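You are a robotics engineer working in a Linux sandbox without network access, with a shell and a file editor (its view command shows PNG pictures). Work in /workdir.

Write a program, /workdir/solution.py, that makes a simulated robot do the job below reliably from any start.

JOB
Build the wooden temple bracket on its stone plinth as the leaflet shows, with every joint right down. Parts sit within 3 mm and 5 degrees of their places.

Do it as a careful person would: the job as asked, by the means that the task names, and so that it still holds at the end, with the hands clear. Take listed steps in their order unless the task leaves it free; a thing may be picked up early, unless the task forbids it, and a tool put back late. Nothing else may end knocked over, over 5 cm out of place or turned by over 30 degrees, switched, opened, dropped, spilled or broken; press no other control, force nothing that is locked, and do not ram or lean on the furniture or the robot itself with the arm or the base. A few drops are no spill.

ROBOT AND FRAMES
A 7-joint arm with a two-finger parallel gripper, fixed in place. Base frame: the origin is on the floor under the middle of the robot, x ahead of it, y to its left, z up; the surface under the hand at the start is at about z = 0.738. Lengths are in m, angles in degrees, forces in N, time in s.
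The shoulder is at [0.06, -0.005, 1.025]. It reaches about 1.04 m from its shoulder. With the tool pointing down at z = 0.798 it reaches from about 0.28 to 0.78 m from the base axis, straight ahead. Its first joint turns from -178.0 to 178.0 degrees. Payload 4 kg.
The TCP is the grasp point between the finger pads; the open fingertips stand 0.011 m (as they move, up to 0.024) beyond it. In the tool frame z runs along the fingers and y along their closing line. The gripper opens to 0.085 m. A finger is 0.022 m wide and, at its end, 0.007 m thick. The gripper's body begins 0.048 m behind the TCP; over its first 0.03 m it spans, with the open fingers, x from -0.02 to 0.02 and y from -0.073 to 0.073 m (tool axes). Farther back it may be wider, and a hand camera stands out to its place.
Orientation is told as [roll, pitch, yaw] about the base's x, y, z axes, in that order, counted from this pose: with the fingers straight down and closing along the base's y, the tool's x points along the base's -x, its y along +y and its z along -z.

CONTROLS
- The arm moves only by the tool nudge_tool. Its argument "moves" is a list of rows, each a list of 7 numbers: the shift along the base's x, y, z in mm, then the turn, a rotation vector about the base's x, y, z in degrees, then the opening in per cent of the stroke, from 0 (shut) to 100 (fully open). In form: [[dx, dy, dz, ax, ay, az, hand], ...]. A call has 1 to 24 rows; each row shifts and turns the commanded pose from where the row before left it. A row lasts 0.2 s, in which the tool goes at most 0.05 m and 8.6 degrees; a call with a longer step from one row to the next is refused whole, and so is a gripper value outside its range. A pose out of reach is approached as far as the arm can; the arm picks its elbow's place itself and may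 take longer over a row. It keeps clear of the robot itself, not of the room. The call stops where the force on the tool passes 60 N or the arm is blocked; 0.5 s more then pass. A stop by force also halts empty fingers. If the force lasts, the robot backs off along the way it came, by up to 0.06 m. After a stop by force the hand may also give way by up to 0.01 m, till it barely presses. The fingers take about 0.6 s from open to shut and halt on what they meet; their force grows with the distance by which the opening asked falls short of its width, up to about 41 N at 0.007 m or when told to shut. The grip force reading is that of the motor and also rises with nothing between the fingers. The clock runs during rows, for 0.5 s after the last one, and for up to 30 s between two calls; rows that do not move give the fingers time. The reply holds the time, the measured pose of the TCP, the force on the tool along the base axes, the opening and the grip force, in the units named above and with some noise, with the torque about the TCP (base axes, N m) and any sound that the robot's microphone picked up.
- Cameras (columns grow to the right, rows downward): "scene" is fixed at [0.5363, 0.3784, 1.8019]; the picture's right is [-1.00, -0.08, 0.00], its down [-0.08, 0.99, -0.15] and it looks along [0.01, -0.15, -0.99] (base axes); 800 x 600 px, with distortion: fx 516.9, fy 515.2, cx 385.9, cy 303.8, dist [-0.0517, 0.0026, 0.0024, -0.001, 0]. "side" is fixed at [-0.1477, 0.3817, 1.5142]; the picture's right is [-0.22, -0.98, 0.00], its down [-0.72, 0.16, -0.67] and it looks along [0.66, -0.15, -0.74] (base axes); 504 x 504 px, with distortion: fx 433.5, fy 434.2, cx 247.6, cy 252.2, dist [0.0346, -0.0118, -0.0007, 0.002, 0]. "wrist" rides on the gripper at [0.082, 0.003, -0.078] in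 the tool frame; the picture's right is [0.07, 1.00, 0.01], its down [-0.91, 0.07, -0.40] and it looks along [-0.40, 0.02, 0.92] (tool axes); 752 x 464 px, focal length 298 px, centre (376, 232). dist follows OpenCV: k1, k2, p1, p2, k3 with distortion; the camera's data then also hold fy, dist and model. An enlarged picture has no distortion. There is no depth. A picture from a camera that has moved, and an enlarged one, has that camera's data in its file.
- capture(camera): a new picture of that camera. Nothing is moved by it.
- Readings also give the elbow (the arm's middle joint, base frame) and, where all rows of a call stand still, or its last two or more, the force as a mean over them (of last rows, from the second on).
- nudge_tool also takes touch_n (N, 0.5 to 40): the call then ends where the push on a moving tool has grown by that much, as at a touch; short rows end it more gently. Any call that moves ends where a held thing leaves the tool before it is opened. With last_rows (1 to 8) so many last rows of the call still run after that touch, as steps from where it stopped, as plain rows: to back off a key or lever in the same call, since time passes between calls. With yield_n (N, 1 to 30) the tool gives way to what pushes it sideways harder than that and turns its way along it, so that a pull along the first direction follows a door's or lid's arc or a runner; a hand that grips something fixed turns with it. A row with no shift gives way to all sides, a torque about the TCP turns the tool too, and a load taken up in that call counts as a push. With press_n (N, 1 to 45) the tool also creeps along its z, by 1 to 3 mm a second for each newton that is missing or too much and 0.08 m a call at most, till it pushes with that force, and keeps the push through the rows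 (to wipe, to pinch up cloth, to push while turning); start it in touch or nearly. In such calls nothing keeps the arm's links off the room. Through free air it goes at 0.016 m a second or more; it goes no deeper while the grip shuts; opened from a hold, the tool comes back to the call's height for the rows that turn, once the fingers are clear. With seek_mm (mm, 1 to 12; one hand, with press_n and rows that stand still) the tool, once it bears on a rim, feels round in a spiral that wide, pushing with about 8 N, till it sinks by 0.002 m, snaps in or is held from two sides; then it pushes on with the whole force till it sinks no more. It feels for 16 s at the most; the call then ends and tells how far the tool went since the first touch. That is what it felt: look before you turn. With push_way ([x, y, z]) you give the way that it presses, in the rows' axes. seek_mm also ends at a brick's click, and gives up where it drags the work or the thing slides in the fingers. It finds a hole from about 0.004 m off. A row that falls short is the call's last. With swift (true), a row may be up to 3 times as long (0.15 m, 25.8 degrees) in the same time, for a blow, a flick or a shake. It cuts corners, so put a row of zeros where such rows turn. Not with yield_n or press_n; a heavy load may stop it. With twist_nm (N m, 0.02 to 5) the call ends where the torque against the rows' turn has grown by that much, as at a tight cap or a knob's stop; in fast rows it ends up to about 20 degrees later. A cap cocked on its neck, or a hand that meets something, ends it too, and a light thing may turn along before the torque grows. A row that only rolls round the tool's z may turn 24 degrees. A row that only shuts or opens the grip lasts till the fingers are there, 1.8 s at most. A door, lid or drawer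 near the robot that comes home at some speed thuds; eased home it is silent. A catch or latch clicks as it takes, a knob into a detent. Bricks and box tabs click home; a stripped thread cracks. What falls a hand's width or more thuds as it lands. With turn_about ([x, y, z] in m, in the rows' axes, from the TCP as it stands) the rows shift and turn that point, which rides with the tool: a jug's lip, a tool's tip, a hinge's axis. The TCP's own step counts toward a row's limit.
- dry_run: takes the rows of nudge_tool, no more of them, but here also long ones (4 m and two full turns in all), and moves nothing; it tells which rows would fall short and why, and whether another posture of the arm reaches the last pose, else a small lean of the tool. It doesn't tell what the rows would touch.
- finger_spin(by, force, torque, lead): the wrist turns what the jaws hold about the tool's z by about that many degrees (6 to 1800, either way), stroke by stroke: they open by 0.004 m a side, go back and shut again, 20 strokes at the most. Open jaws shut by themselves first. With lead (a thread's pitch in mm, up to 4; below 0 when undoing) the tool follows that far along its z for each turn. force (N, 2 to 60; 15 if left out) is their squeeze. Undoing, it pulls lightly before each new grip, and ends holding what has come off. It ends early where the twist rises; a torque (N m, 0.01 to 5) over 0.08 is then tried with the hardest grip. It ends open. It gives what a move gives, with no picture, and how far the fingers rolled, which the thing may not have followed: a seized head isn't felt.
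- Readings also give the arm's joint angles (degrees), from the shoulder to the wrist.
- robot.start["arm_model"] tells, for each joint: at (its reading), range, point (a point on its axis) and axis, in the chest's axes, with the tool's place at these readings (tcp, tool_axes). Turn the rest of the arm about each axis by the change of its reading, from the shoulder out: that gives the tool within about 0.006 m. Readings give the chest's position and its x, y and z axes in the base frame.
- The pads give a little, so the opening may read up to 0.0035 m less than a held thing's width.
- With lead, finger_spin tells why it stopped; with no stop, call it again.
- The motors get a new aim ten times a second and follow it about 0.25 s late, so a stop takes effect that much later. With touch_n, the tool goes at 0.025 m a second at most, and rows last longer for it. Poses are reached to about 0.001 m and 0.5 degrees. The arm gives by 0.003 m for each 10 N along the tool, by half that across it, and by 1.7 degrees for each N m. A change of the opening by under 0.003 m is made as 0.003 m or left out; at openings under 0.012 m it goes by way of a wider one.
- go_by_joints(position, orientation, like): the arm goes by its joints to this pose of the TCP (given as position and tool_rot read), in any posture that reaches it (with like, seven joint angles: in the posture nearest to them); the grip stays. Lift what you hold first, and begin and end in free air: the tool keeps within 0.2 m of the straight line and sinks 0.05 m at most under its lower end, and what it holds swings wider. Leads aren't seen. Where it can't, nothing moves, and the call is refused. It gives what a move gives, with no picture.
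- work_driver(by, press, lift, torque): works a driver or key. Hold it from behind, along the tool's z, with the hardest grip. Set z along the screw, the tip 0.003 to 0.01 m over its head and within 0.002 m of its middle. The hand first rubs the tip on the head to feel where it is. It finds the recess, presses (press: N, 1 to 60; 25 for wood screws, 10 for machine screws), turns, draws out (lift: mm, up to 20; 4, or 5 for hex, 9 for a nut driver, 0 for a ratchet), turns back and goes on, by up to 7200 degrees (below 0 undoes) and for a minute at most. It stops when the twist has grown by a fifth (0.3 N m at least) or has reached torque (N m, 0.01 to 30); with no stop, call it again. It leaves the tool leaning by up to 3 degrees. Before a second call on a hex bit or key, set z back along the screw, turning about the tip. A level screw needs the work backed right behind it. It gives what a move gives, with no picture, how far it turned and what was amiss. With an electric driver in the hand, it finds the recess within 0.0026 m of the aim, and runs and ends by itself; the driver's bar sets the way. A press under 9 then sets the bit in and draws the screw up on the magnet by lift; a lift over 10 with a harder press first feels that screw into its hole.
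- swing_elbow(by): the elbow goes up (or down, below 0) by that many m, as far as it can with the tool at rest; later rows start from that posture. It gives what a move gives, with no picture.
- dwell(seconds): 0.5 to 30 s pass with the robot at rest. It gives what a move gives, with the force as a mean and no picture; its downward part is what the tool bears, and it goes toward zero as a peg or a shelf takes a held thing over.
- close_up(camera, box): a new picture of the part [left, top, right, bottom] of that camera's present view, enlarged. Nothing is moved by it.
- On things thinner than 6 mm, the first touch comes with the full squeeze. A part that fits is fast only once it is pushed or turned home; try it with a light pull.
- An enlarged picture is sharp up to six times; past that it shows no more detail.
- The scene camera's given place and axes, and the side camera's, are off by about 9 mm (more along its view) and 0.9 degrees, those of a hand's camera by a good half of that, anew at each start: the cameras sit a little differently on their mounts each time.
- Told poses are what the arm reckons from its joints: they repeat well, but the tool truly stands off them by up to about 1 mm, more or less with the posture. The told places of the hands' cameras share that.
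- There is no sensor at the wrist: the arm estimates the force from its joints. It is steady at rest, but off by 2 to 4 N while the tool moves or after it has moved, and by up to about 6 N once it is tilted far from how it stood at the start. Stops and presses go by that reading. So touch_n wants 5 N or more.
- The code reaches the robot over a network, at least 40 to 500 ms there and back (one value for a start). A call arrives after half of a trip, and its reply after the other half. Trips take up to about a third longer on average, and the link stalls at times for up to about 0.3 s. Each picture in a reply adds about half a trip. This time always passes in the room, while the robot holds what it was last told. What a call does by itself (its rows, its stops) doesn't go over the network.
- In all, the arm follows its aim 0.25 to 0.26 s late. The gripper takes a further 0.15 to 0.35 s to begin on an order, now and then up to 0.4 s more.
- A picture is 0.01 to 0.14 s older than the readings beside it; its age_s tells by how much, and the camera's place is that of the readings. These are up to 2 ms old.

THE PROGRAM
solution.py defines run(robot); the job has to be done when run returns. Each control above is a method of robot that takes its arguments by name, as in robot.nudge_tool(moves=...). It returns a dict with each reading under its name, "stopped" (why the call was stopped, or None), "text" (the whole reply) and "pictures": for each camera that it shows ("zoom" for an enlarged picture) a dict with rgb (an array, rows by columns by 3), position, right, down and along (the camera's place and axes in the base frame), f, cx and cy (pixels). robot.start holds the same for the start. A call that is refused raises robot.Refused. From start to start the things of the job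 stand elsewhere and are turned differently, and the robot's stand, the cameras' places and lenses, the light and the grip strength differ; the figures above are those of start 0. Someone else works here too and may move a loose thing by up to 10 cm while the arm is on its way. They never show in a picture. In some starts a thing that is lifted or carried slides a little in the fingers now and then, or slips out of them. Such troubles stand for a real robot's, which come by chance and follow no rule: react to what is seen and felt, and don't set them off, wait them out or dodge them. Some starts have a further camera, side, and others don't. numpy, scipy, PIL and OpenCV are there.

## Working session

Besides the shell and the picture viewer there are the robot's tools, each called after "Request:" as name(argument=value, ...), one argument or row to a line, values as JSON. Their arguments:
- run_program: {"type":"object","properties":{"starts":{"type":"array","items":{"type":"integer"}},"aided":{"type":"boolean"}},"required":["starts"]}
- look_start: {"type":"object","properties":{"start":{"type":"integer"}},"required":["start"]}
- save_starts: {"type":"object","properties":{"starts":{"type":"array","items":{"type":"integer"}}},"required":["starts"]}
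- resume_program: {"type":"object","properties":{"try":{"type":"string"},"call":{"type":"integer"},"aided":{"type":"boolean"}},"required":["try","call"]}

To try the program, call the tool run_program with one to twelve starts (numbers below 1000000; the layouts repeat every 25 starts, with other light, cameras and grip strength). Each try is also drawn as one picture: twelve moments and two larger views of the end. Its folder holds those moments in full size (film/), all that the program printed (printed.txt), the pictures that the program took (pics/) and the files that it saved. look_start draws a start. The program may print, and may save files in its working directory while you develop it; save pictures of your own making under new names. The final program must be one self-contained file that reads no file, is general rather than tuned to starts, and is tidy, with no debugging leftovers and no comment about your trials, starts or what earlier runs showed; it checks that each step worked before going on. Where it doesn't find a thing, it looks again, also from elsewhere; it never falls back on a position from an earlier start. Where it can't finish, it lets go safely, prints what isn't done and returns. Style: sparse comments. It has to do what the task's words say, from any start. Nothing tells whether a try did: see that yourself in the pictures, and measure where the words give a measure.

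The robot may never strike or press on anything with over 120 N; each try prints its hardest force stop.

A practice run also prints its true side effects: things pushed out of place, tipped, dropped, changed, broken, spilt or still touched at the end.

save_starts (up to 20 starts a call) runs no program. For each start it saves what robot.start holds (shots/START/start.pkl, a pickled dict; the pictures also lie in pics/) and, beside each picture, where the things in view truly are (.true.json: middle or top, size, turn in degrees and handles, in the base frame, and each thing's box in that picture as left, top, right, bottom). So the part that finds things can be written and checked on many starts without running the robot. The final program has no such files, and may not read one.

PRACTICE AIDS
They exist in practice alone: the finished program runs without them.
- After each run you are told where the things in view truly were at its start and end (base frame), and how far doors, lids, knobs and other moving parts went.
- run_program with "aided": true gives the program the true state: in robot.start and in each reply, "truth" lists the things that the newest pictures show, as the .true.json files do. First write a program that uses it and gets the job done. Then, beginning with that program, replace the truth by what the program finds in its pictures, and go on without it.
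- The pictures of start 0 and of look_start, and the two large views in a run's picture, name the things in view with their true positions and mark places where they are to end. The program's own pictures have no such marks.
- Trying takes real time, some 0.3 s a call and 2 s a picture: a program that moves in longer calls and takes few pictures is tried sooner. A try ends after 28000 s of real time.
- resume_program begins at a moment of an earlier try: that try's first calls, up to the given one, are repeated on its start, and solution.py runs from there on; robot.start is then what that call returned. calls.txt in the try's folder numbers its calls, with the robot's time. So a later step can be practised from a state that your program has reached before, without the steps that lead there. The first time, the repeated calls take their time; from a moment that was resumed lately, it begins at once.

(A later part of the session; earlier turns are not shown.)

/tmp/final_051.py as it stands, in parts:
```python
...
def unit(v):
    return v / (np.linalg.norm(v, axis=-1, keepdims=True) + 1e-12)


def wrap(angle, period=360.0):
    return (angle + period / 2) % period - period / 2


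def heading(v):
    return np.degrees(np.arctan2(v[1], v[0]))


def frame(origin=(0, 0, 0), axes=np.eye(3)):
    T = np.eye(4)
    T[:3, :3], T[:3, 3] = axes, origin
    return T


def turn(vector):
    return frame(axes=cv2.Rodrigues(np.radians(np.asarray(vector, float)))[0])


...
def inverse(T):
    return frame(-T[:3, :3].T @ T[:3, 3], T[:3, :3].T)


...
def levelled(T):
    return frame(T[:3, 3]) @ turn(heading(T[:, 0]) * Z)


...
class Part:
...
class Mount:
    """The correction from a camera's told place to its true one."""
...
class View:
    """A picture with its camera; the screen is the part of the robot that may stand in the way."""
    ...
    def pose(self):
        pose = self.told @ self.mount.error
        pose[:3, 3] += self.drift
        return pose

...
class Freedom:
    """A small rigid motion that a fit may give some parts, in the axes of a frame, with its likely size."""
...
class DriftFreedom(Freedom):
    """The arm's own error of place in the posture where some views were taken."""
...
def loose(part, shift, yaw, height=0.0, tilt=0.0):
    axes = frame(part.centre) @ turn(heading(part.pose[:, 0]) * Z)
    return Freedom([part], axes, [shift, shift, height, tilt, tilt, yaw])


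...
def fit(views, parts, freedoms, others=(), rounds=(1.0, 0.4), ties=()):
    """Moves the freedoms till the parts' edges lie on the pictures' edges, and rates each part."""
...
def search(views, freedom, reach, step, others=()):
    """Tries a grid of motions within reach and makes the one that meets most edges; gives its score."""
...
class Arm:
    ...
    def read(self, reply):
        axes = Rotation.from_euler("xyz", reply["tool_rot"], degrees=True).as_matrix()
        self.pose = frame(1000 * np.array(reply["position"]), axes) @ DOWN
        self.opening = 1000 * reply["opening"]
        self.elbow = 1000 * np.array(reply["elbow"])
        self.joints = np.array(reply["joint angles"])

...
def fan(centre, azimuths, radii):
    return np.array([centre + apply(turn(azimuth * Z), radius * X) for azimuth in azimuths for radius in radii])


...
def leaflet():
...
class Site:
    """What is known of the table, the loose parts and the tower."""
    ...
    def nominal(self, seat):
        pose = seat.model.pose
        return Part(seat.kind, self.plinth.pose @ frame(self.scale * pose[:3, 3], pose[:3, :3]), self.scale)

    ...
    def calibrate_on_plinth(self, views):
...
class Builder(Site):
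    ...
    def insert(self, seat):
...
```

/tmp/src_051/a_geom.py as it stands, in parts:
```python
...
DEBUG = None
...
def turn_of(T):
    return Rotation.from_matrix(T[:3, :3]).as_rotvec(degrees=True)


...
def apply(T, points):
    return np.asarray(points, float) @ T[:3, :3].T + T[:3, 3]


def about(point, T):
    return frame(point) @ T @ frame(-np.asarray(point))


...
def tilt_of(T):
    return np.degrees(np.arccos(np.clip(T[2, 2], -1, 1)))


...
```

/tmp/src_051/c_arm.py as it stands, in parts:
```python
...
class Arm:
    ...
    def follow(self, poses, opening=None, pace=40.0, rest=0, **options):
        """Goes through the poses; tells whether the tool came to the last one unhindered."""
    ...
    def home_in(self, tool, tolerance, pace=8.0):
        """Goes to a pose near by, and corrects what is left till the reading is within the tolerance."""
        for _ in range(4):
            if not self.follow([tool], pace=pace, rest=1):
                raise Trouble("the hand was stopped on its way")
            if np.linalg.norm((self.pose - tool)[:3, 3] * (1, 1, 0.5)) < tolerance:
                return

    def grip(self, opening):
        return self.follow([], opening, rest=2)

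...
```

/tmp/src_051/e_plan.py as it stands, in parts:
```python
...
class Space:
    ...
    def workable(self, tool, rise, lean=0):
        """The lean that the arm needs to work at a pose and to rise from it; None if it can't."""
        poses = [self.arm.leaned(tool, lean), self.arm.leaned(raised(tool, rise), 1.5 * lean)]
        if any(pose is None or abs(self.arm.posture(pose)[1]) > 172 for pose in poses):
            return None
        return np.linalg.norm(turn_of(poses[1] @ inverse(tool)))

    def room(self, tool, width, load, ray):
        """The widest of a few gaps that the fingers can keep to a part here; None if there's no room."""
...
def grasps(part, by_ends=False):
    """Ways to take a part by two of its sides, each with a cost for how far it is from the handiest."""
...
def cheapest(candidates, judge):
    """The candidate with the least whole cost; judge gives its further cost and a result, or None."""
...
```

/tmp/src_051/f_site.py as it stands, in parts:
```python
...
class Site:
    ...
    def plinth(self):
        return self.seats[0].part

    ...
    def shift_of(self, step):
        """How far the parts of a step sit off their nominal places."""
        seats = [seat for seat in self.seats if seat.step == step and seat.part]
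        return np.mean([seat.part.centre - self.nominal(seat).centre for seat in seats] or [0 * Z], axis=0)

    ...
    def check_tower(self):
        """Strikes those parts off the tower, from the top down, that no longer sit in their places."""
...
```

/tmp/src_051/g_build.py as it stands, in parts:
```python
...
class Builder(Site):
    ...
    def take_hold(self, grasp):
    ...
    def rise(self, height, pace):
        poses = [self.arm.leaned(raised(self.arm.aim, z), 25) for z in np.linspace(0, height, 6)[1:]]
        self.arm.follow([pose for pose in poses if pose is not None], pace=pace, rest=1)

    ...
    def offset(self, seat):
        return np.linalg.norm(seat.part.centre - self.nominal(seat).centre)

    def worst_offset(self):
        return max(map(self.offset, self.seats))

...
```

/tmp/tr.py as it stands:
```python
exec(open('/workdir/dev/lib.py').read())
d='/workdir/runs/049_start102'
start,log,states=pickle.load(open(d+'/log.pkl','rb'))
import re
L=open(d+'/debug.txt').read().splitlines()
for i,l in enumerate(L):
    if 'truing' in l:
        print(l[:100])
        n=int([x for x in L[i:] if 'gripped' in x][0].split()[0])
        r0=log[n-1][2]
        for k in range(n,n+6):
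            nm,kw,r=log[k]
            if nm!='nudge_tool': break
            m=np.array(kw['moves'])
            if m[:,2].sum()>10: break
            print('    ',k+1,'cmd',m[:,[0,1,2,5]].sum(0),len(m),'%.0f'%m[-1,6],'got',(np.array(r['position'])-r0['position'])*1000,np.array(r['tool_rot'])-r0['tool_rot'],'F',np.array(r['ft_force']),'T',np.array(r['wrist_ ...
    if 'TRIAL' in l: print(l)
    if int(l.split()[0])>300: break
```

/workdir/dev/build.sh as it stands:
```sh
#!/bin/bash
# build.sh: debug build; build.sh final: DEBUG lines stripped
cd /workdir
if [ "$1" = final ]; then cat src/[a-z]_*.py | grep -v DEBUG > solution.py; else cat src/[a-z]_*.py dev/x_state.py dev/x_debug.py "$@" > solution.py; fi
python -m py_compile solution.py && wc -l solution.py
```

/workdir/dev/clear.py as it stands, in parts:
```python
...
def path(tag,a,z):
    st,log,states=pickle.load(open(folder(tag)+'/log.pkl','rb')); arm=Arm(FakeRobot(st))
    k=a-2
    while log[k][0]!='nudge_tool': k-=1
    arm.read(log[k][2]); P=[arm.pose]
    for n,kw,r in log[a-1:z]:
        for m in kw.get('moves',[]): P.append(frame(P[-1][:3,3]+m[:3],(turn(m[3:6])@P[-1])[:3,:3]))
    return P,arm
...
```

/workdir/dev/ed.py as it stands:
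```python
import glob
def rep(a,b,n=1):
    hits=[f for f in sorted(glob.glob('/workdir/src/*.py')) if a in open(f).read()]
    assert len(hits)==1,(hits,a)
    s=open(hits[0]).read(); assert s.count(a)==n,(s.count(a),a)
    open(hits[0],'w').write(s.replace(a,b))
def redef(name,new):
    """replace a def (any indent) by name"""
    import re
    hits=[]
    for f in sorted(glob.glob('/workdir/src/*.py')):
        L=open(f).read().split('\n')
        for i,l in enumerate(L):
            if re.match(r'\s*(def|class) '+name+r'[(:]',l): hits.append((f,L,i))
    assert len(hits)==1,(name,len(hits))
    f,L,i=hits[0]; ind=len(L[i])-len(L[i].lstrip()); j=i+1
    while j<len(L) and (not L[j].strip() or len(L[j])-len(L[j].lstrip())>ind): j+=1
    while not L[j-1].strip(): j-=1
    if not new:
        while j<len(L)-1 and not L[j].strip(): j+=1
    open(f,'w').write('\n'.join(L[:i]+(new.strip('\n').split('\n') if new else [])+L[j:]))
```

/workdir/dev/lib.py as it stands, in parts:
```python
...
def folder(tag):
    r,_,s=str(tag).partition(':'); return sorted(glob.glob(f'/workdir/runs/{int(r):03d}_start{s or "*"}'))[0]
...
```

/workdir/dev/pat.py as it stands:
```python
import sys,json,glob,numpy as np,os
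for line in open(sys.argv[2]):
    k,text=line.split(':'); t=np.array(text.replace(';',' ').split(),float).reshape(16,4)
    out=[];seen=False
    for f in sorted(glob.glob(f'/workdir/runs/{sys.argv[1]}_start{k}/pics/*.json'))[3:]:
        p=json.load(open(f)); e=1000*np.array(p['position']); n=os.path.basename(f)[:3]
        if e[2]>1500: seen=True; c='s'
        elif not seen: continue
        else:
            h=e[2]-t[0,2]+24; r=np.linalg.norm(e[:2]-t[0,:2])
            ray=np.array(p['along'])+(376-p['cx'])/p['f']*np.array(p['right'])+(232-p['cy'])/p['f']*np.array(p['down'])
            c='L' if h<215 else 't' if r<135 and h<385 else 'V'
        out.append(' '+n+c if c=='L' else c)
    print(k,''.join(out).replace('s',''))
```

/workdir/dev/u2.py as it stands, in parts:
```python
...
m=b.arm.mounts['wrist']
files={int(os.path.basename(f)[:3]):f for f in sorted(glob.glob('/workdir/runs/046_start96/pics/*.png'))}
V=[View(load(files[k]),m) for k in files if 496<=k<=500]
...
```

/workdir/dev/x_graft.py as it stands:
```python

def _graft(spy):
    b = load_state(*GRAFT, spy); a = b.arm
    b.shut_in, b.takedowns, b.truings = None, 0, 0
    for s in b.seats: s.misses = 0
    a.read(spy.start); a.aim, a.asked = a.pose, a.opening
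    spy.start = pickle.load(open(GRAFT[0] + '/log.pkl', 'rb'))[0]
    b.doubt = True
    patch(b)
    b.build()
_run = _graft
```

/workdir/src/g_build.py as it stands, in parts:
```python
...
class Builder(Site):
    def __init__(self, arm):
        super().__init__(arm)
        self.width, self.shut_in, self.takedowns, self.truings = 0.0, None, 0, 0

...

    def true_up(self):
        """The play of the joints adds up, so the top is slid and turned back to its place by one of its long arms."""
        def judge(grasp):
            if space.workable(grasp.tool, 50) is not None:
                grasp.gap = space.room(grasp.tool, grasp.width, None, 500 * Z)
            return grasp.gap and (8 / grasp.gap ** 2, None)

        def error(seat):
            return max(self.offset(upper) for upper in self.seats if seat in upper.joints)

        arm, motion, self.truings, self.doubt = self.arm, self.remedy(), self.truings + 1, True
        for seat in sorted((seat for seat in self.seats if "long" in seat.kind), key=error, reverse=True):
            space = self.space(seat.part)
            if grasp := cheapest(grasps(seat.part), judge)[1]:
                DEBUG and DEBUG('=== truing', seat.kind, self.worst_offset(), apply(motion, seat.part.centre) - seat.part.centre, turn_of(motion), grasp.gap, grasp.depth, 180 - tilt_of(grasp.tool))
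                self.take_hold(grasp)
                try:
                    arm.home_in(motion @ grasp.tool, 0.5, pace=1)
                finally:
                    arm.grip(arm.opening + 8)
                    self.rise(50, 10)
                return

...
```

View /tmp/m.png

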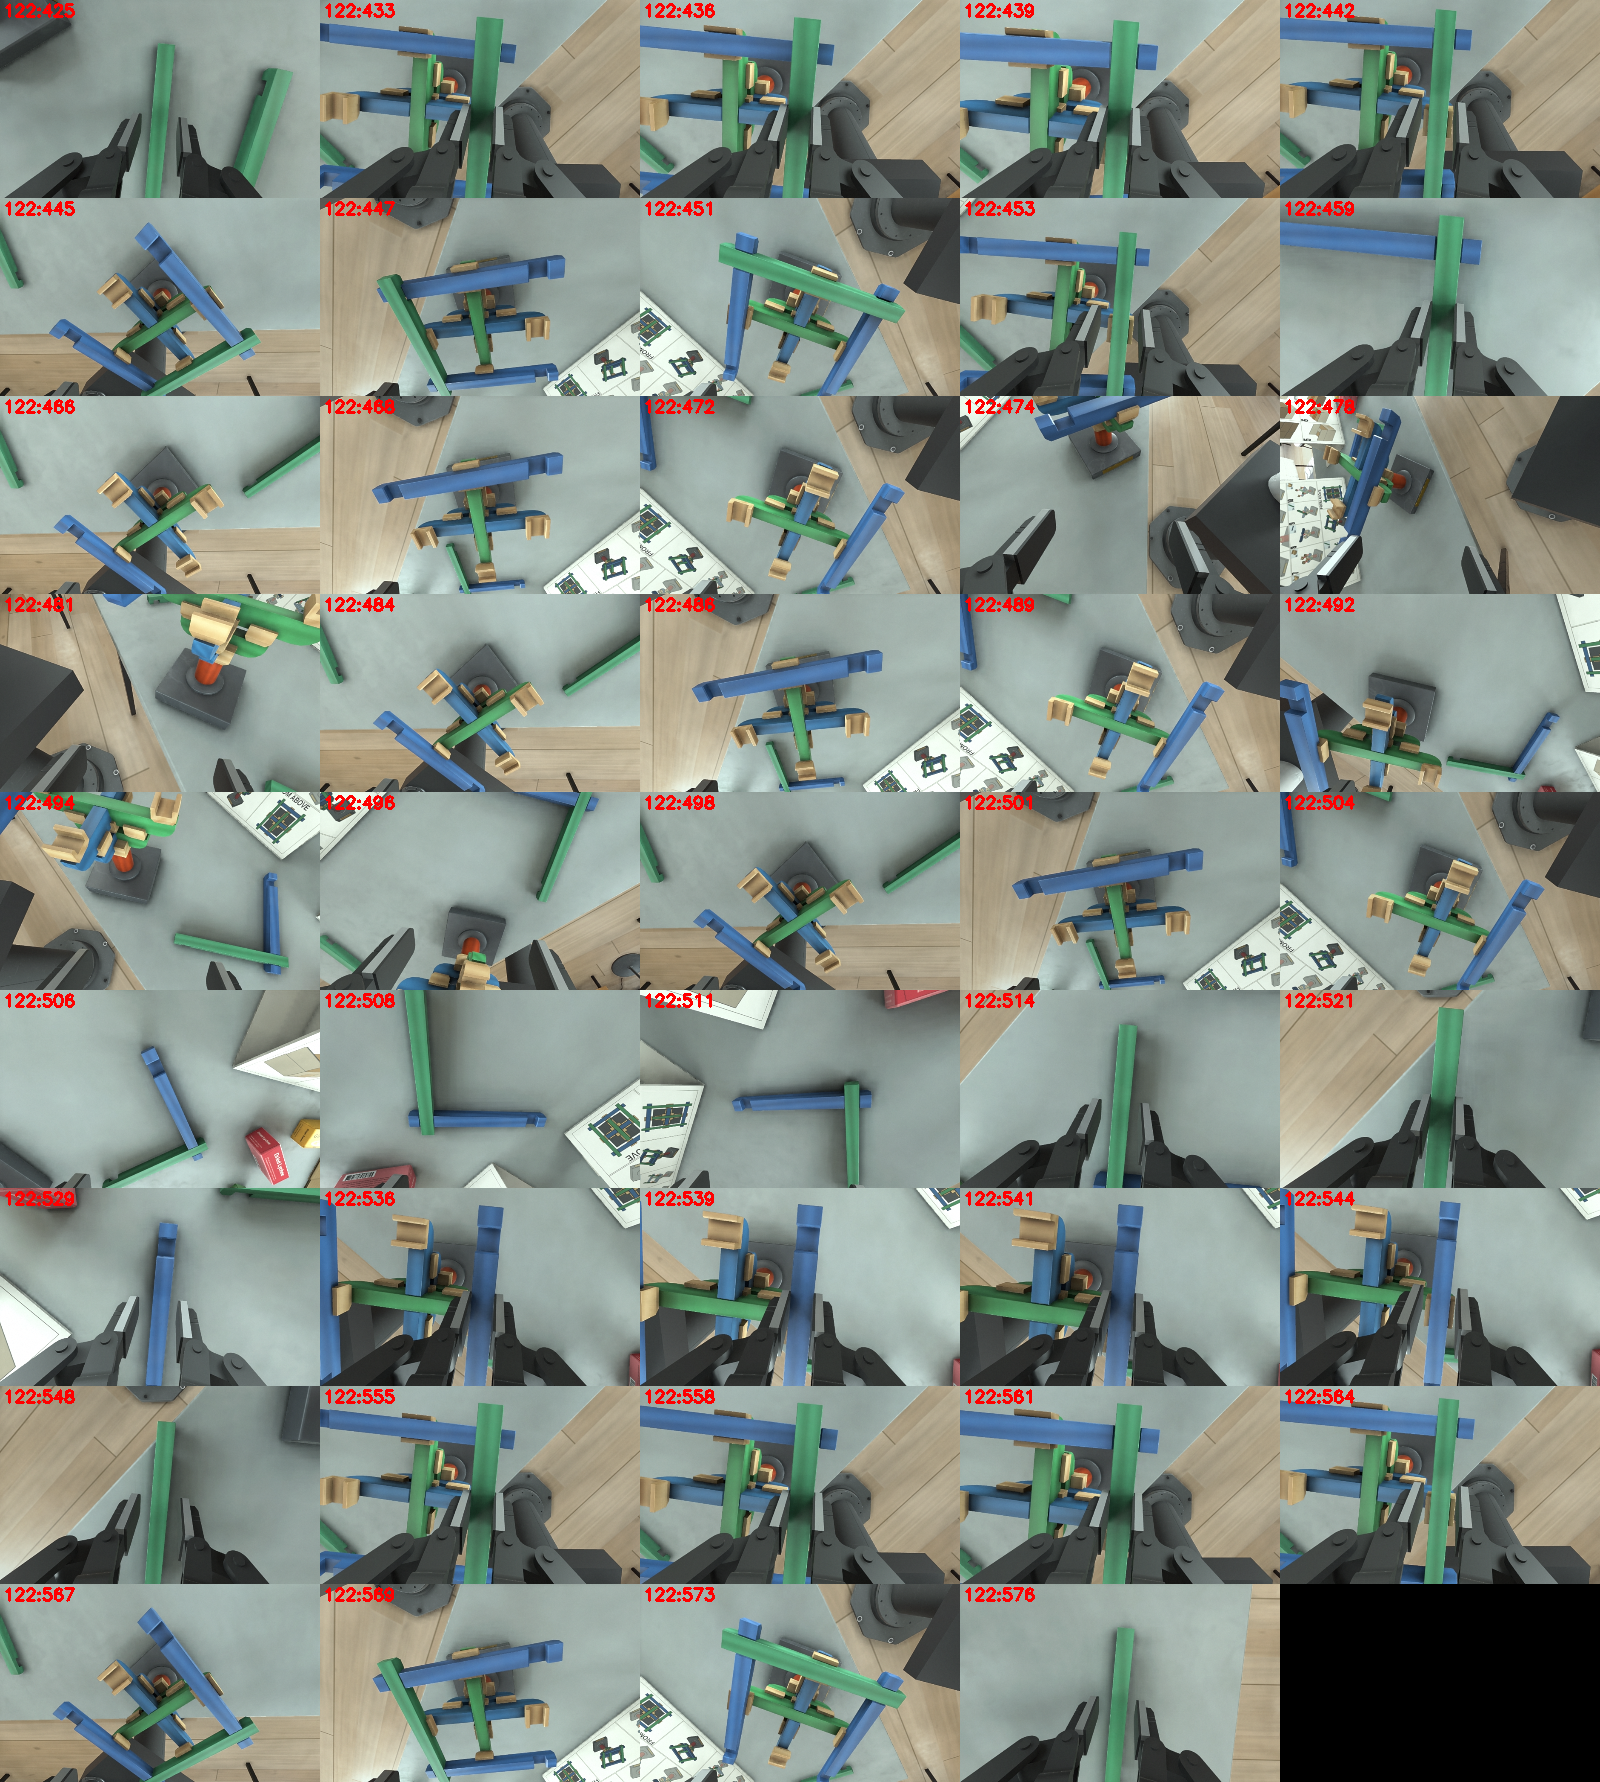

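```bash
cd /workdir; cat > dev/meas3.py <<'E'
import sys,json,glob,types
sys.path.insert(0,'/workdir')
exec(open('/tmp/final_051.py').read())
from PIL import Image
np.set_printoptions(precision=1,suppress=True,linewidth=200)
def load(f,m):
    p=json.load(open(f[:-3]+'json'));p['rgb']=np.array(Image.open(f).convert('RGB'));return View(p,m)
def measure(folder,text,specs):
    t=np.array(text.replace(';',' ').split(),float).reshape(16,4)
    top=t[t[:,2]>t[:,2].max()-3]; s=np.linalg.norm(top[:,:2]-top[:,:2].mean(0),axis=1).mean()/82
    files=sorted(glob.glob(folder+'/pics/*.png'))[3:]; m=Mount()
    first=[load(f,m) for f in itertools.takewhile(lambda f:'zoom' in f,files)]
    pl=Part('plinth',frame([*t[0,:2],t[0,2]-24*s])@turn(t[0,3]*Z),s)
    site=Site.__new__(Site); site.seats=leaflet(); site.seats[0].part=pl; site.loose=[]
    site.arm=types.SimpleNamespace(mounts={'wrist':m}); site.table_points=fan(pl.pose[:3,3],range(0,360,10),(100,120,140))
    site.calibrate_on_plinth(first); site.scale=s; pl.pose=levelled(pl.pose)
    for spec in specs:
        n,cnt,which=spec.split(':'); i=[int(f.split('/')[-1].split('_')[0]) for f in files].index(int(n))
        V=[load(f,m) for f in files[i:i+int(cnt)]]
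        seats=site.seats[1:16]+[site.seats[16+int(c)] for c in which]
        twins={q:site.nominal(q) for q in seats}; tw=list(twins.values())
        whole=Freedom(tw,frame(pl.centre),[3,3,3,0,0,3]); low=Freedom(tw[:15],frame(pl.centre),[1]*6); p0=tw[0].pose
        search(V,low,[4,4,3,0,0,8],1.0,tw[15:])
        for p in tw[15:]:
            p.pose=tw[0].pose@inverse(p0)@p.pose
            search(V,loose(p,1,1),[14,2,0,0,0,6],1.0,[o for o in tw if o is not p])
        fit(V,tw,[whole]+[DriftFreedom([v],0.5) for v in V]+[loose(p,1,1.5) for p in tw],rounds=(1.5,0.8,0.4))
        yaw=lambda q:wrap(heading(twins[q].pose[:,0])-heading(site.nominal(q).pose[:,0]),90)
        def tang(q,p):
            r=unit((site.nominal(q).centre-pl.centre)*(1,1,0)); return np.cross(r,p)[2]
        print(folder[-3:],spec,'arms',np.array([yaw(q) for q in seats if 'long' in q.kind]),' | '.join('%s yaw %.1f tang %.1f slip %.1f q%.2f'%(q.kind[0],yaw(q),tang(q,twins[q].centre-site.nominal(q).centre),tang(q,twins[q].centre-twins[[l for l in q.joints if l.step==10][0]].centre),twins[q].quality) for q in seats if q.step>10),flush=True)
run,k=sys.argv[1:3]
text=dict(l.split(':') for l in open(f'/tmp/t{run}.txt'))[k]
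measure(f'/workdir/runs/{run}_start{k}',text,sys.argv[3:])
E
python dev/meas3.py 052 122 433:1:01 445:3:01 466:3:01 555:1:01 567:3:01 596:3:0123; python dev/meas3.py 051 105 409:1:01 421:3:01 443:3:01 470:3:01 498:3:0123; python dev/pat.py 046 /tmp/t046.txt | grep ^102
```

```text
122 433:1:01 arms [0.2 0.2] b yaw 0.3 tang 1.2 slip 1.2 q0.77 | b yaw -0.0 tang 0.5 slip 0.7 q0.52
122 445:3:01 arms [-2.6 -3.2] b yaw 1.6 tang 1.5 slip 5.5 q0.65 | b yaw -1.8 tang 0.2 slip 4.2 q0.32
122 466:3:01 arms [-2.6 -3.1] b yaw -2.6 tang 7.4 slip 11.3 q0.12 | b yaw -0.2 tang 0.5 slip 5.6 q0.94
122 555:1:01 arms [-2.5 -3.2] b yaw -0.5 tang 0.3 slip 4.6 q0.76 | b yaw -0.1 tang -4.3 slip -0.9 q0.40
122 567:3:01 arms [-2.7 -3.1] b yaw 0.1 tang 0.4 slip 4.4 q0.85 | b yaw 0.0 tang 0.3 slip 4.9 q0.83
122 596:3:0123 arms [-2.8 -3.3] b yaw 0.2 tang 1.2 slip 5.3 q0.96 | b yaw 0.2 tang -0.8 slip 4.2 q0.98 | g yaw 0.2 tang -0.2 slip 4.1 q0.98 | g yaw 0.2 tang 0.7 slip 4.1 q0.96
105 409:1:01 arms [-0.1 -0.1] b yaw -0.1 tang 0.3 slip 0.6 q0.71 | b yaw -0.0 tang 1.1 slip 3.0 q0.44
105 421:3:01 arms [-1.8 -2. ] b yaw 0.9 tang 1.5 slip 4.2 q0.55 | b yaw -2.4 tang 0.7 slip 2.8 q0.25
105 443:3:01 arms [-1.8 -1.9] b yaw 0.8 tang 2.0 slip 3.9 q0.84 | b yaw -0.6 tang -0.4 slip 3.5 q0.84
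105 470:3:01 arms [-2.  -1.9] b yaw 0.8 tang 1.1 slip 3.7 q0.77 | b yaw 0.7 tang -0.4 slip 3.1 q0.83
105 498:3:0123 arms [-2.1 -2.1] b yaw 0.1 tang 0.6 slip 3.4 q0.89 | b yaw -0.1 tang -0.5 slip 3.4 q0.92 | g yaw 0.1 tang 0.3 slip 3.6 q0.93 | g yaw -0.1 tang -0.6 slip 2.7 q0.88
102  070L 079L 089L 096L 099L 102L 105L 109Ltt 122Lt 128Ltttt 147Ltttt 168Ltttt 187Lttttt 209LVVVVVVt 234L 237L 240Ltttt 258Ltttt 279Ltttt 297Ltttt 315LVVVVVt 340Ltttt 361Ltttt 378Ltttt 399LVVVVVVVVVVVt 440LVtVVVVt 465L 467LtVVVVVt 491L 493L 496Ltttt 516LVVVVVVVVt 548L 555LVVtVVVVVV 585Ltttt 605LVVVV 624LttttttVVV 657LttttVVVtVVVtVVVtVVV
```

```bash
cd /workdir; sed -n '/^class Grasp/,/^def cheapest/p' src/e_plan.py; sed -n '/^def cheapest/,$p' src/e_plan.py | head -14; echo "STOP=1" > /tmp/stop.py; dev/build.sh /tmp/stop.py; tail -5 runs/052_start122/calls.txt; tail -4 runs/051_start105/calls.txt
```

```text
class Grasp:
    def __init__(self, part, tool, width, depth, cost):
        self.part, self.hold = part, inverse(tool) @ part.pose
        self.width, self.depth, self.cost = width, depth, cost
        self.gap, self.way, self.clear, self.draw = None, Z, depth + HOVER, []

    @property
    def tool(self):
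        return self.part.pose @ inverse(self.hold)

    def backed(self, distance):
        return frame(distance * self.way) @ self.tool

    def attitudes(self):
        """Attitudes in which the part can be set down from this grasp, the most upright first."""
        now, is_bar = frame(axes=self.part.pose[:3, :3]), self.part.shape.is_bar
        closing, along = self.hold[1:3, :3]
        level = unit(np.cross(closing, Z))
        ups = [Z, -Z, level, -level] if abs(closing[2]) < 0.5 else [X, -X, Y, -Y]
        found = [turn_between(apply(now, up), Z) @ now for up in ups
                 if up @ along < -0.38 and not (is_bar and abs(up[0]) > 0.5)]
        # A bar that is only nipped can be tipped half over on its edge, and pushed the rest of the way.
        if is_bar and self.depth == NIP and abs(along[0]) < 0.1:
            found += [a for a in (found[0] @ turn(40 * X), found[0] @ turn(-40 * X)) if tilt_of(a) < tilt_of(found[0])]
        return sorted(found, key=tilt_of)


def grasps(part, by_ends=False):
    """Ways to take a part by two of its sides, each with a cost for how far it is from the handiest."""
    axes = part.pose[:3, :3].T
    closings = [sign * axis for axis in axes for sign in (1, -1)]
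    if part.kind == "column":
        level = unit(np.cross(axes[2], Z) + 1e-3 * axes[0])
        closings = [apply(turn(a * axes[2]), level) for a in range(0, 360, 30 if abs(axes[2, 2]) > 0.9 else 180)]
    for closing in closings:
        if abs(closing[2]) > 0.6:
            continue
        down = unit(closing * closing[2] - Z)
        square = frame(part.world(part.shape.body.middle), np.c_[np.cross(closing, down), closing, down])
        length, width, height = np.ptp(apply(inverse(square), part.world(part.shape.body.corners)), axis=0)
        if width > 62:
            continue
        # Off the middle, the fingers miss an arm's notch and the camera sees a beam's end.
        offsets = {0: 0.0, -7: 3.0, 7: 3.0} if "block" in part.kind else {0: 0.0}
        if "arm" in part.kind:
            offsets = {-27: 0.0, 27: 0.4} | ({-42: 0.7, 42: 0.9, -60: 2.0, 60: 2.0} if length > 150 else {})
        elif "beam" in part.kind:
            offsets = {30: 0.0, 42: 0.4, 0: 0.8, -30: 0.6, -44: 0.8, 55: 1.2, -56: 1.4}
        if by_ends and part.shape.is_bar:
            offsets |= {side * (part.shape.high[0] - 12): 6.0 for side in (1, -1)}
        depths = [depth * part.scale for depth in GRIP_DEPTHS[part.kind]]
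        if tilt_of(part.pose) > 45:
            depths = [12, NIP] if part.shape.is_bar else [height / 2 + 14, height / 2 + 9, height / 2 + 4]
        for (offset, cost), pitch, (shallow, depth) in itertools.product(
                offsets.items(), (15, 0, 30, -15, 45, -30, -38, 53, 60, 66), enumerate(depths)):
            depth = min(depth, height - 3.5)
            sine, cosine = np.sin(np.radians(abs(pitch))), np.cos(np.radians(pitch))
            pad = (offset * part.scale, 0, depth - height / 2 - 11 * sine - 6 * cosine)
            tool = square @ frame(pad) @ turn(pitch * Y) @ frame((6 - fingertip(width)) * Z)
            yield Grasp(part, tool, width, depth, cost + ((pitch - 8) / 25) ** 2 + shallow * (1 + 2 * sine))


def cheapest(candidates, judge):
def cheapest(candidates, judge):
    """The candidate with the least whole cost; judge gives its further cost and a result, or None."""
    best = np.inf, None, None
    for candidate in sorted(candidates, key=lambda c: c.cost):
        if candidate.cost >= best[0] - 0.25:
            break
        verdict = judge(candidate)
        if verdict and candidate.cost + verdict[0] < best[0]:
            best = candidate.cost + verdict[0], candidate, verdict[1]
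    return best


class Seat:
    """A part's place over the plinth, whose plaque faces -y. It sinks in by entry, and its joints guide it for bite."""
2552 solution.py
678 1405.9 s nudge_tool
679 1409.3 s nudge_tool
680 1409.6 s close_up
681 1416.6 s nudge_tool
682 1420.8 s nudge_tool
512 858.7 s close_up
513 865.2 s nudge_tool
514 867.0 s nudge_tool
515 870.4 s swing_elbow
```

Request:
resume_program(
  try="052_start122",
  call=0,
)

```text
refused: call: 1 to 682 in that try
```

Request:
run_program(
  starts=[122,105],
)

```text
start 122: the program ran to its end; ended at 106 s after 70 calls; force stops 0; side effects: none; picture: runs/053_start122/film.png
truly, at the start (base frame, m): stone plinth middle [0.405, 0.269, 0.77], turned -96.0 degrees; round column middle [0.478, 0.108, 0.777], turned -68.0 degrees; large cross block middle [0.661, 0.262, 0.762], turned -62.0 degrees; short blue arm middle [0.145, 0.459, 0.762], turned -33.0 degrees; short green arm middle [0.234, 0.357, 0.762], turned -96.0 degrees; grooved block middle [0.567, 0.302, 0.757], turned 150.0 degrees; grooved block middle [0.773, 0.242, 0.757], turned -32.0 degrees; grooved block middle [0.669, 0.133, 0.757], turned 171.0 degrees; grooved block middle [0.48, 0.437, 0.757], turned -80.0 degrees; small cross block middle [0.622, 0.186, 0.757], turned 7.0 degrees; long blue arm middle [0.405, 0.496, 0.762], turned 61.0 degrees; long green arm middle [0.236, 0.614, 0.762], turned -140.0 degrees; grooved block middle [0.74, 0.142, 0.757], turned 119.0 degrees; grooved block middle [0.611, 0.058, 0.757], turned 148.0 degrees; grooved block middle [0.54, 0.12, 0.757], turned -120.0 degrees; grooved block middle [0.576, 0.0, 0.757], turned 29.0 degrees
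truly, at the end (base frame, m): stone plinth middle [0.405, 0.269, 0.77], turned -96.0 degrees; round column middle [0.478, 0.108, 0.777], turned -68.0 degrees; large cross block middle [0.661, 0.262, 0.762], turned -62.0 degrees; short blue arm middle [0.145, 0.459, 0.762], turned -33.0 degrees; short green arm middle [0.234, 0.357, 0.762], turned -96.0 degrees; grooved block middle [0.567, 0.302, 0.757], turned 150.0 degrees; grooved block middle [0.773, 0.242, 0.757], turned -32.0 degrees; grooved block middle [0.669, 0.133, 0.757], turned 171.0 degrees; grooved block middle [0.48, 0.437, 0.757], turned -80.0 degrees; small cross block middle [0.622, 0.186, 0.757], turned 7.0 degrees; long blue arm middle [0.405, 0.496, 0.762], turned 61.0 degrees; long green arm middle [0.236, 0.614, 0.762], turned -140.0 degrees; grooved block middle [0.74, 0.142, 0.757], turned 119.0 degrees; grooved block middle [0.611, 0.058, 0.757], turned 148.0 degrees; grooved block middle [0.54, 0.12, 0.757], turned -120.0 degrees; grooved block middle [0.576, 0.0, 0.757], turned 29.0 degrees

start 105: the program ran to its end; ended at 68 s after 54 calls; force stops 0; side effects: none; picture: runs/053_start105/film.png
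truly, at the start (base frame, m): stone plinth middle [0.558, 0.377, 0.775], turned -14.0 degrees; round column middle [0.614, 0.115, 0.783], turned 0.0 degrees; large cross block middle [0.718, 0.352, 0.766], turned 37.0 degrees; short blue arm middle [0.352, 0.319, 0.766], turned 140.0 degrees; short green arm middle [0.169, 0.378, 0.766], turned 150.0 degrees; grooved block middle [0.398, 0.229, 0.76], turned 123.0 degrees; grooved block middle [0.693, 0.124, 0.76], turned -49.0 degrees; grooved block middle [0.679, 0.057, 0.76], turned -47.0 degrees; grooved block middle [0.526, 0.083, 0.76], turned 26.0 degrees; small cross block middle [0.547, 0.198, 0.76], turned 80.0 degrees; long blue arm middle [0.336, 0.515, 0.766], turned 57.0 degrees; long green arm middle [0.23, 0.566, 0.766], turned 45.0 degrees; grooved block middle [0.752, 0.212, 0.76], turned 114.0 degrees; grooved block middle [0.474, 0.218, 0.76], turned -78.0 degrees; grooved block middle [0.791, 0.101, 0.76], turned 28.0 degrees; grooved block middle [0.651, 0.278, 0.76], turned -63.0 degrees
truly, at the end (base frame, m): stone plinth middle [0.558, 0.377, 0.775], turned -14.0 degrees; round column middle [0.614, 0.115, 0.783], turned 0.0 degrees; large cross block middle [0.718, 0.352, 0.766], turned 37.0 degrees; short blue arm middle [0.352, 0.319, 0.766], turned 140.0 degrees; short green arm middle [0.169, 0.378, 0.766], turned 150.0 degrees; grooved block middle [0.398, 0.229, 0.76], turned 123.0 degrees; grooved block middle [0.693, 0.124, 0.76], turned -49.0 degrees; grooved block middle [0.679, 0.057, 0.76], turned -47.0 degrees; grooved block middle [0.526, 0.083, 0.76], turned 26.0 degrees; small cross block middle [0.547, 0.198, 0.76], turned 80.0 degrees; long blue arm middle [0.336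, 0.515, 0.766], turned 57.0 degrees; long green arm middle [0.23, 0.566, 0.766], turned 45.0 degrees; grooved block middle [0.752, 0.212, 0.76], turned 114.0 degrees; grooved block middle [0.474, 0.218, 0.76], turned -78.0 degrees; grooved block middle [0.791, 0.101, 0.76], turned 28.0 degrees; grooved block middle [0.651, 0.278, 0.76], turned -63.0 degrees
```

```bash
cd /workdir/dev; cat > e.py <<'E'
from ed import *
redef('remedy','''
    def remedy(self, *steps):
        """The shift and turn of the top as a whole that brings the parts of these steps nearest to their places."""
        def motion(x):
            return frame((x[0], x[1], 0)) @ about(self.plinth.centre, turn(x[2] * Z))

        seats = [seat for seat in self.seats if seat.step in steps]
        places, goals = [seat.part.centre for seat in seats], [self.nominal(seat).centre for seat in seats]
        return motion(least_squares(lambda x: ((apply(motion(x), places) - goals) ** 2).sum(1), np.zeros(3)).x)

    def budge(self, seats, motion, swing=0.0):
        """Moves the top by the first of these parts that can be gripped, by way of a swing round the column."""
        def judge(grasp):
            if space.workable(grasp.tool, 50) is not None and space.workable(swung @ grasp.tool, 0) is not None:
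                grasp.gap = space.room(grasp.tool, grasp.width, None, 500 * Z)
            return grasp.gap and (8 / grasp.gap ** 2, None)

        arm, swung = self.arm, about(self.plinth.centre, turn(swing * Z)) @ motion
        for seat in seats:
            space = self.space(seat.part)
            if grasp := cheapest(grasps(seat.part), judge)[1]:
                DEBUG and DEBUG('=== truing', seat.kind, self.worst_offset(), apply(motion, seat.part.centre) - seat.part.centre, turn_of(motion)[2], swing, grasp.gap, grasp.depth, 180 - tilt_of(grasp.tool))
                self.doubt = True
                self.take_hold(grasp)
                try:
                    if swing:
                        arm.follow([swung @ grasp.tool], pace=1, rest=2, touch_n=8)
                    arm.home_in(motion @ grasp.tool, 0.5, pace=1)
                finally:
                    arm.grip(arm.opening + 8)
                    self.rise(50, 10)
                return
''')
redef('true_up','''
    def true_up(self):
        """The play of the joints adds up, so the top is slid and turned back to its place by one of its long arms.
        Beams that have slid round on the arms are first swung back so far that the arms stop at the end of the play."""
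        def error(seat):
            return max(self.offset(upper) for upper in self.seats if seat in upper.joints)

        self.truings += 1
        lead = turn_of(self.remedy(10))[2] - turn_of(self.remedy(11, 12))[2]
        if abs(lead) > 1.6 and self.swing < 8:
            self.swing += abs(lead)
            self.budge(self.seats[-2:], self.remedy(11, 12), -np.sign(lead) * self.swing)
        else:
            arms = [seat for seat in self.seats if "long" in seat.kind]
            self.budge(sorted(arms, key=error, reverse=True), self.remedy(10, 11, 12))
''')
rep("self.width, self.shut_in, self.takedowns, self.truings = 0.0, None, 0, 0","self.width, self.shut_in, self.takedowns, self.truings, self.swing = 0.0, None, 0, 0, 2.5")
E
python e.py; cd ..; sed -i 's/b.shut_in, b.takedowns, b.truings = None, 0, 0/b.shut_in, b.takedowns, b.truings, b.swing = None, 0, 0, 2.5/' dev/x_graft.py; cat > /tmp/gbase.py <<'E'

def finished(b):
    b.loose=[]
    for s in b.seats[1:]: s.part=b.nominal(s)
    for k in range(3): b.check_tower(); show(b,'start')
def show(b,tag): DEBUG('TRIAL',tag,b.worst_offset(),'lead',turn_of(b.remedy(10))[2]-turn_of(b.remedy(11,12))[2],[wrap(heading(s.part.pose[:,0])-heading(b.nominal(s).pose[:,0]),90) for s in b.seats if s.step in (8,9,11,12)],b.shift_of(10)[:2],b.shift_of(12)[:2],len(b.tower),heading(b.plinth.pose[:,0]))
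E
cat > /tmp/g122.py <<'E'
GRAFT=('/workdir/runs/053_start122',999)
def patch(b):
    finished(b)
    for S in (-3,-4,-5,-6,-7,-8,5,6,7,8):
        b.budge(b.seats[-2:],b.remedy(11,12),S); b.check_tower(); show(b,'swing %d'%S)
E
dev/build.sh dev/x_graft.py /tmp/gbase.py /tmp/g122.py
```

```text
2589 solution.py
```

Request:
resume_program(
  try="052_start122",
  call=682,
)

```text
start 122: the program ran to its end; ended at 1979 s after 215 calls; force stops 0; side effects: none; picture: runs/054_start122/film.png
truly, at the start (base frame, m): stone plinth middle [0.405, 0.269, 0.77], turned -96.0 degrees; round column middle [0.478, 0.108, 0.777], turned -68.0 degrees; large cross block middle [0.661, 0.262, 0.762], turned -62.0 degrees; short blue arm middle [0.145, 0.459, 0.762], turned -33.0 degrees; short green arm middle [0.234, 0.357, 0.762], turned -96.0 degrees; grooved block middle [0.567, 0.302, 0.757], turned 150.0 degrees; grooved block middle [0.773, 0.242, 0.757], turned -32.0 degrees; grooved block middle [0.669, 0.133, 0.757], turned 171.0 degrees; grooved block middle [0.48, 0.437, 0.757], turned -80.0 degrees; small cross block middle [0.622, 0.186, 0.757], turned 7.0 degrees; long blue arm middle [0.405, 0.496, 0.762], turned 61.0 degrees; long green arm middle [0.236, 0.614, 0.762], turned -140.0 degrees; grooved block middle [0.74, 0.142, 0.757], turned 119.0 degrees; grooved block middle [0.611, 0.058, 0.757], turned 148.0 degrees; grooved block middle [0.54, 0.12, 0.757], turned -120.0 degrees; grooved block middle [0.576, 0.0, 0.757], turned 29.0 degrees
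truly, at the end (base frame, m): stone plinth middle [0.405, 0.269, 0.77], turned -96.0 degrees; round column middle [0.405, 0.269, 0.81], turned 173.0 degrees; large cross block middle [0.405, 0.269, 0.845], turned 173.0 degrees; short blue arm middle [0.405, 0.269, 0.862], turned 83.0 degrees; short green arm middle [0.405, 0.269, 0.862], turned -7.0 degrees; grooved block middle [0.4, 0.228, 0.88], turned -96.0 degrees; grooved block middle [0.326, 0.28, 0.915], turned 85.0 degrees; grooved block middle [0.395, 0.191, 0.915], turned -6.0 degrees; grooved block middle [0.41, 0.31, 0.88], turned 83.0 degrees; small cross block middle [0.405, 0.269, 0.88], turned -97.0 degrees; long blue arm middle [0.405, 0.27, 0.897], turned 83.0 degrees; long green arm middle [0.405, 0.269, 0.897], turned 173.0 degrees; grooved block middle [0.483, 0.259, 0.915], turned 84.0 degrees; grooved block middle [0.363, 0.275, 0.88], turned 173.0 degrees; grooved block middle [0.446, 0.264, 0.88], turned -7.0 degrees; grooved block middle [0.415, 0.348, 0.915], turned -6.0 degrees
TIME CAP
```

```bash
cd /workdir; grep "TRIAL\|truing\|TROUBLE\|INSPECT\|stopped\|CRASH" runs/054_start122/debug.txt | cut -c1-150
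```

```text
  7 1442 1581 TRIAL start 2.59 lead 2.88 (-1.80 -1.72 0.86 0.87 1.29 1.30) [0.16 0.18] [-0.09  0.34] 20 -95.79
 14 1464 1597 TRIAL start 2.65 lead 2.89 (-1.83 -1.74 0.85 0.87 1.29 1.28) [0.23 0.19] [-0.03  0.36] 20 -95.79
 21 1486 1613 TRIAL start 2.68 lead 2.89 (-1.82 -1.73 0.86 0.88 1.30 1.29) [0.26 0.17] [-0.03  0.33] 20 -95.79
 21 1486 1613 === truing green beam 2.68 [-1.56 -0.25  0.  ] -1.11 -3 7 12.60 15.00
 40 1530 1688 TRIAL swing -3 4.16 lead 2.45 (-2.76 -2.86 -0.70 -0.70 -0.05 -0.04) [-0.01 -0.08] [ 0.04 -0.  ] 20 -95.79
 40 1530 1688 === truing green beam 4.16 [ 0.56 -0.08  0.  ] 0.39 -4 7 12.60 15.00
 58 1571 1749 TRIAL swing -4 3.42 lead 1.95 (-2.39 -2.17 -0.65 -0.65 0.09 -0.15) [-0.23 -0.17] [-0.28 -0.3 ] 20 -95.79
 58 1571 1749 === truing green beam 3.42 [0.91 0.17 0.  ] 0.39 -5 7 12.60 15.00
 75 1612 1813 TRIAL swing -5 3.69 lead 1.93 (-2.44 -2.40 -1.10 -1.11 0.13 0.12) [-0.12 -0.35] [-0.07 -0.38] 20 -95.79
 75 1612 1813 === truing green beam 3.69 [0.89 0.23 0.  ] 0.53 -6 7 12.60 15.00
 94 1662 1886 TRIAL swing -6 2.80 lead 1.40 (-1.40 -1.67 -0.65 -0.65 0.45 0.47) [-0.07 -0.2 ] [-0.14  0.07] 20 -95.79
 94 1662 1886 === truing green beam 2.80 [ 0.48 -0.26  0.  ] 0.15 -7 7 12.60 15.00
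113 1713 1964 TRIAL swing -7 2.26 lead 1.34 (-1.34 -1.42 -0.83 -0.84 0.81 0.90) [ 0.19 -0.1 ] [ 0.14 -0.07] 20 -95.79
113 1713 1964 === truing green beam 2.26 [ 0.01 -0.09  0.  ] 0.03 -8 7 12.60 15.00
134 1768 2056 TRIAL swing -8 2.59 lead 1.63 (-1.37 -1.75 -0.58 -0.59 0.78 0.84) [ 0.3  -0.13] [ 0.29 -0.36] 20 -95.79
134 1768 2056 === truing green beam 2.59 [-0.26  0.23  0.  ] -0.06 5 7 12.60 15.00
155 1821 2140 TRIAL swing 5 2.31 lead 1.38 (-0.73 -1.46 -0.09 -0.13 0.51 0.56) [ 0.3  -0.16] [ 0.01 -0.23] 20 -95.79
155 1821 2140 === truing green beam 2.31 [-0.17  0.2   0.  ] -0.24 6 7 12.60 15.00
173 1871 2208 TRIAL swing 6 1.98 lead 1.33 (-0.63 -0.97 0.27 0.26 0.69 0.78) [ 0.35 -0.39] [-0.04 -0.27] 20 -95.79
173 1871 2208 === truing green beam 1.98 [-0.56  0.33  0.  ] -0.53 7 7 12.60 15.00
194 1925 2307 TRIAL swing 7 2.85 lead 1.62 (-1.29 -1.71 0.15 0.24 0.03 -0.01) [ 0.14 -0.19] [-0.2  -0.02] 20 -95.79
194 1925 2307 === truing green beam 2.85 [-0.08  0.14  0.  ] -0.10 8 7 12.60 15.00
214 1971 2397 TRIAL swing 8 2.22 lead 1.49 (-1.31 -1.47 0.08 0.18 -0.12 -0.09) [-0.11  0.07] [-0.25 -0.08] 20 -95.79
214 1971 2397 === truing long green arm 2.22 [0.05 0.   0.  ] 0.58 0.00 7 12.60 15.00
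```

```bash
cd /workdir; cat > /tmp/g122.py <<'E'
GRAFT=('/workdir/runs/053_start122',999); LIMIT=9000
def patch(b):
    finished(b)
    for k in range(4):
        b.true_up(); b.check_tower(); show(b,'after')
E
dev/build.sh dev/x_graft.py /tmp/gbase.py /tmp/g122.py; sed -i 's/049_start102/054_start122/' /tmp/tr.py; python /tmp/tr.py | grep -v TRIAL | cut -c1-170 | sed -n '12,26p'
```

```text
2589 solution.py
     64 cmd [-6.68 -0.34  0.29 -4.59] 9 0 got [-7.2 -0.2  0.5] [ 0.1  0.2 -4.7] F [ 0.5 -1.   1.5] T [-0.05  0.07 -0.07]
     65 cmd [ 7.29  1.08 -0.05  5.05] 9 0 got [-0.2  0.8  0.4] [0.1 0.  0.3] F [-1.  -0.6  1.2] T [-0.12 -0.24 -0.1 ]
     66 cmd [0. 0. 0. 0.] 2 30 got [-0.2  0.7  0.4] [0.1 0.  0.3] F [-0.9 -1.   1.2] T [-0.13 -0.23 -0.09]
 75 1612 1813 === truing green beam 3.69 [0.89 0.23 0.  ] 0.53 -6 7 12.60 15.00
     82 cmd [-6.89  3.9  -0.22 -5.54] 10 0 got [-7.2  4.1  0.1] [-0.3 -0.1 -5.4] F [ 0.4 -0.3  0.8] T [-0.14  0.01 -0.02]
     83 cmd [ 8.01 -3.96 -0.23  5.92] 10 0 got [0.7 0.4 0. ] [-0.5  0.2  0.2] F [-0.3  0.1  0.5] T [-0.2  -0.11  0.01]
     84 cmd [ 0.14 -0.16 -0.2   0.02] 2 0 got [ 0.8  0.2 -0.4] [-0.5  0.2  0.2] F [-0.4 -0.5  2.1] T [-0.22 -0.06 -0.05]
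     85 cmd [0. 0. 0. 0.] 2 30 got [ 0.8  0.2 -0.5] [-0.5  0.2  0.2] F [-0.1  0.   0.3] T [-0.2   0.02 -0.04]
 94 1662 1886 === truing green beam 2.80 [ 0.48 -0.26  0.  ] 0.15 -7 7 12.60 15.00
     101 cmd [-8.79  4.38 -0.13 -6.86] 12 0 got [-8.6  4.4  0.3] [-0.1 -0.1 -6.9] F [-0.3  0.7  0.7] T [-0.08 -0.19  0.  ]
     102 cmd [ 9.03 -4.57 -0.31  7.01] 12 0 got [-0.1  0.1  0.1] [ 0.  -0.1 -0.1] F [-1.6  0.7  1.5] T [-0.24 -0.19 -0.18]
     103 cmd [ 0.17 -0.1  -0.23  0.07] 2 0 got [-0.1  0.   0.1] [ 0.  -0.1 -0.1] F [-1.4  0.6  1.2] T [-0.2  -0.18 -0.22]
     104 cmd [0. 0. 0. 0.] 2 29 got [ 0.  -0.2  0. ] [ 0.  -0.1  0.2] F [-1.5  0.2  1.6] T [-0.25 -0.18 -0.12]
113 1713 1964 === truing green beam 2.26 [ 0.01 -0.09  0.  ] 0.03 -8 7 12.60 15.00
     121 cmd [-10.2    5.15  -0.22  -8.01] 14 0 got [-9.3  4.6  0.1] [-0.4  0.2 -8.3] F [-0.2 -0.1  0.9] T [-0.21 -0.12 -0.13]Traceback (most recent call last):
  File "/tmp/tr.py", line 9, in <module>
    n=int([x for x in L[i:] if 'gripped' in x][0].split()[0])
          ~~~~~~~~~~~~~~~~~~~~~~~~~~~~~~~~~~~~^^^
IndexError: list index out of range
```

Request:
resume_program(
  try="052_start122",
  call=682,
)

```text
start 122: the program ran to its end; ended at 1679 s after 97 calls; force stops 0; side effects: none; picture: runs/055_start122/film.png
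truly, at the start (base frame, m): stone plinth middle [0.405, 0.269, 0.77], turned -96.0 degrees; round column middle [0.478, 0.108, 0.777], turned -68.0 degrees; large cross block middle [0.661, 0.262, 0.762], turned -62.0 degrees; short blue arm middle [0.145, 0.459, 0.762], turned -33.0 degrees; short green arm middle [0.234, 0.357, 0.762], turned -96.0 degrees; grooved block middle [0.567, 0.302, 0.757], turned 150.0 degrees; grooved block middle [0.773, 0.242, 0.757], turned -32.0 degrees; grooved block middle [0.669, 0.133, 0.757], turned 171.0 degrees; grooved block middle [0.48, 0.437, 0.757], turned -80.0 degrees; small cross block middle [0.622, 0.186, 0.757], turned 7.0 degrees; long blue arm middle [0.405, 0.496, 0.762], turned 61.0 degrees; long green arm middle [0.236, 0.614, 0.762], turned -140.0 degrees; grooved block middle [0.74, 0.142, 0.757], turned 119.0 degrees; grooved block middle [0.611, 0.058, 0.757], turned 148.0 degrees; grooved block middle [0.54, 0.12, 0.757], turned -120.0 degrees; grooved block middle [0.576, 0.0, 0.757], turned 29.0 degrees
truly, at the end (base frame, m): stone plinth middle [0.405, 0.269, 0.77], turned -96.0 degrees; round column middle [0.406, 0.269, 0.81], turned 174.0 degrees; large cross block middle [0.406, 0.269, 0.845], turned 174.0 degrees; short blue arm middle [0.406, 0.269, 0.862], turned 84.0 degrees; short green arm middle [0.406, 0.269, 0.862], turned -6.0 degrees; grooved block middle [0.401, 0.228, 0.88], turned -97.0 degrees; grooved block middle [0.327, 0.279, 0.915], turned 84.0 degrees; grooved block middle [0.397, 0.191, 0.915], turned -6.0 degrees; grooved block middle [0.41, 0.311, 0.88], turned 84.0 degrees; small cross block middle [0.406, 0.27, 0.88], turned -97.0 degrees; long blue arm middle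 [0.406, 0.27, 0.897], turned 84.0 degrees; long green arm middle [0.406, 0.27, 0.897], turned 173.0 degrees; grooved block middle [0.484, 0.26, 0.915], turned 84.0 degrees; grooved block middle [0.364, 0.274, 0.88], turned 173.0 degrees; grooved block middle [0.447, 0.265, 0.88], turned -7.0 degrees; grooved block middle [0.414, 0.349, 0.915], turned -5.0 degrees
 97 END 0
```

```bash
cd /workdir; d=$(ls -d runs/*_start122 | tail -1); echo $d; grep "TRIAL\|truing\|TROUBLE\|INSPECT\|stopped\|CRASH" $d/debug.txt | cut -c1-150
```

```text
runs/055_start122
  7 1442   17 TRIAL start 2.56 lead 2.87 (-1.80 -1.72 0.86 0.87 1.30 1.28) [0.15 0.16] [-0.09  0.32] 20 -95.79
 14 1463   32 TRIAL start 2.63 lead 2.89 (-1.82 -1.74 0.85 0.86 1.29 1.28) [0.2  0.19] [-0.07  0.36] 20 -95.79
 21 1485   47 TRIAL start 2.66 lead 2.90 (-1.82 -1.73 0.86 0.88 1.30 1.29) [0.25 0.22] [-0.02  0.4 ] 20 -95.79
 21 1485   47 === truing green beam 2.66 [-1.57 -0.31  0.  ] -1.11 -5.40 7 12.60 15.00
 38 1527  118 TRIAL after 3.33 lead 1.62 (-1.82 -2.06 -0.61 -0.56 0.03 -0.03) [-0.14 -0.43] [-0.27 -0.64] 20 -95.79
 38 1527  118 === truing green beam 3.33 [0.73 0.44 0.  ] 0.31 -7.02 7 12.60 15.00
 56 1577  192 TRIAL after 2.49 lead 1.14 (-1.20 -1.29 -0.54 -0.53 0.24 0.16) [ 0.38 -0.18] [ 0.42 -0.08] 20 -95.79
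 56 1577  192 === truing long blue arm 2.49 [-0.42  0.09  0.  ] 0.68 0.00 7 12.60 15.00
 77 1623  245 TRIAL after 1.67 lead 1.15 (-0.59 -0.83 0.05 0.01 0.50 0.61) [0.45 0.43] [0.31 0.6 ] 20 -95.79
 77 1623  245 === truing long blue arm 1.67 [-0.44 -0.46  0.  ] 0.21 0.00 7 12.60 15.00
 95 1665  284 TRIAL after 1.70 lead 1.03 (-0.40 -0.75 0.06 0.02 0.54 0.68) [0.61 0.46] [0.29 0.61] 20 -95.79
 95 1665  284 INSPECT [0.   0.57 0.95 0.84 1.02 0.82 0.45 1.12 0.71 0.94 1.09 0.58 0.68 1.7  0.95 1.61 1.63 0.47 0.77 0.83]
```

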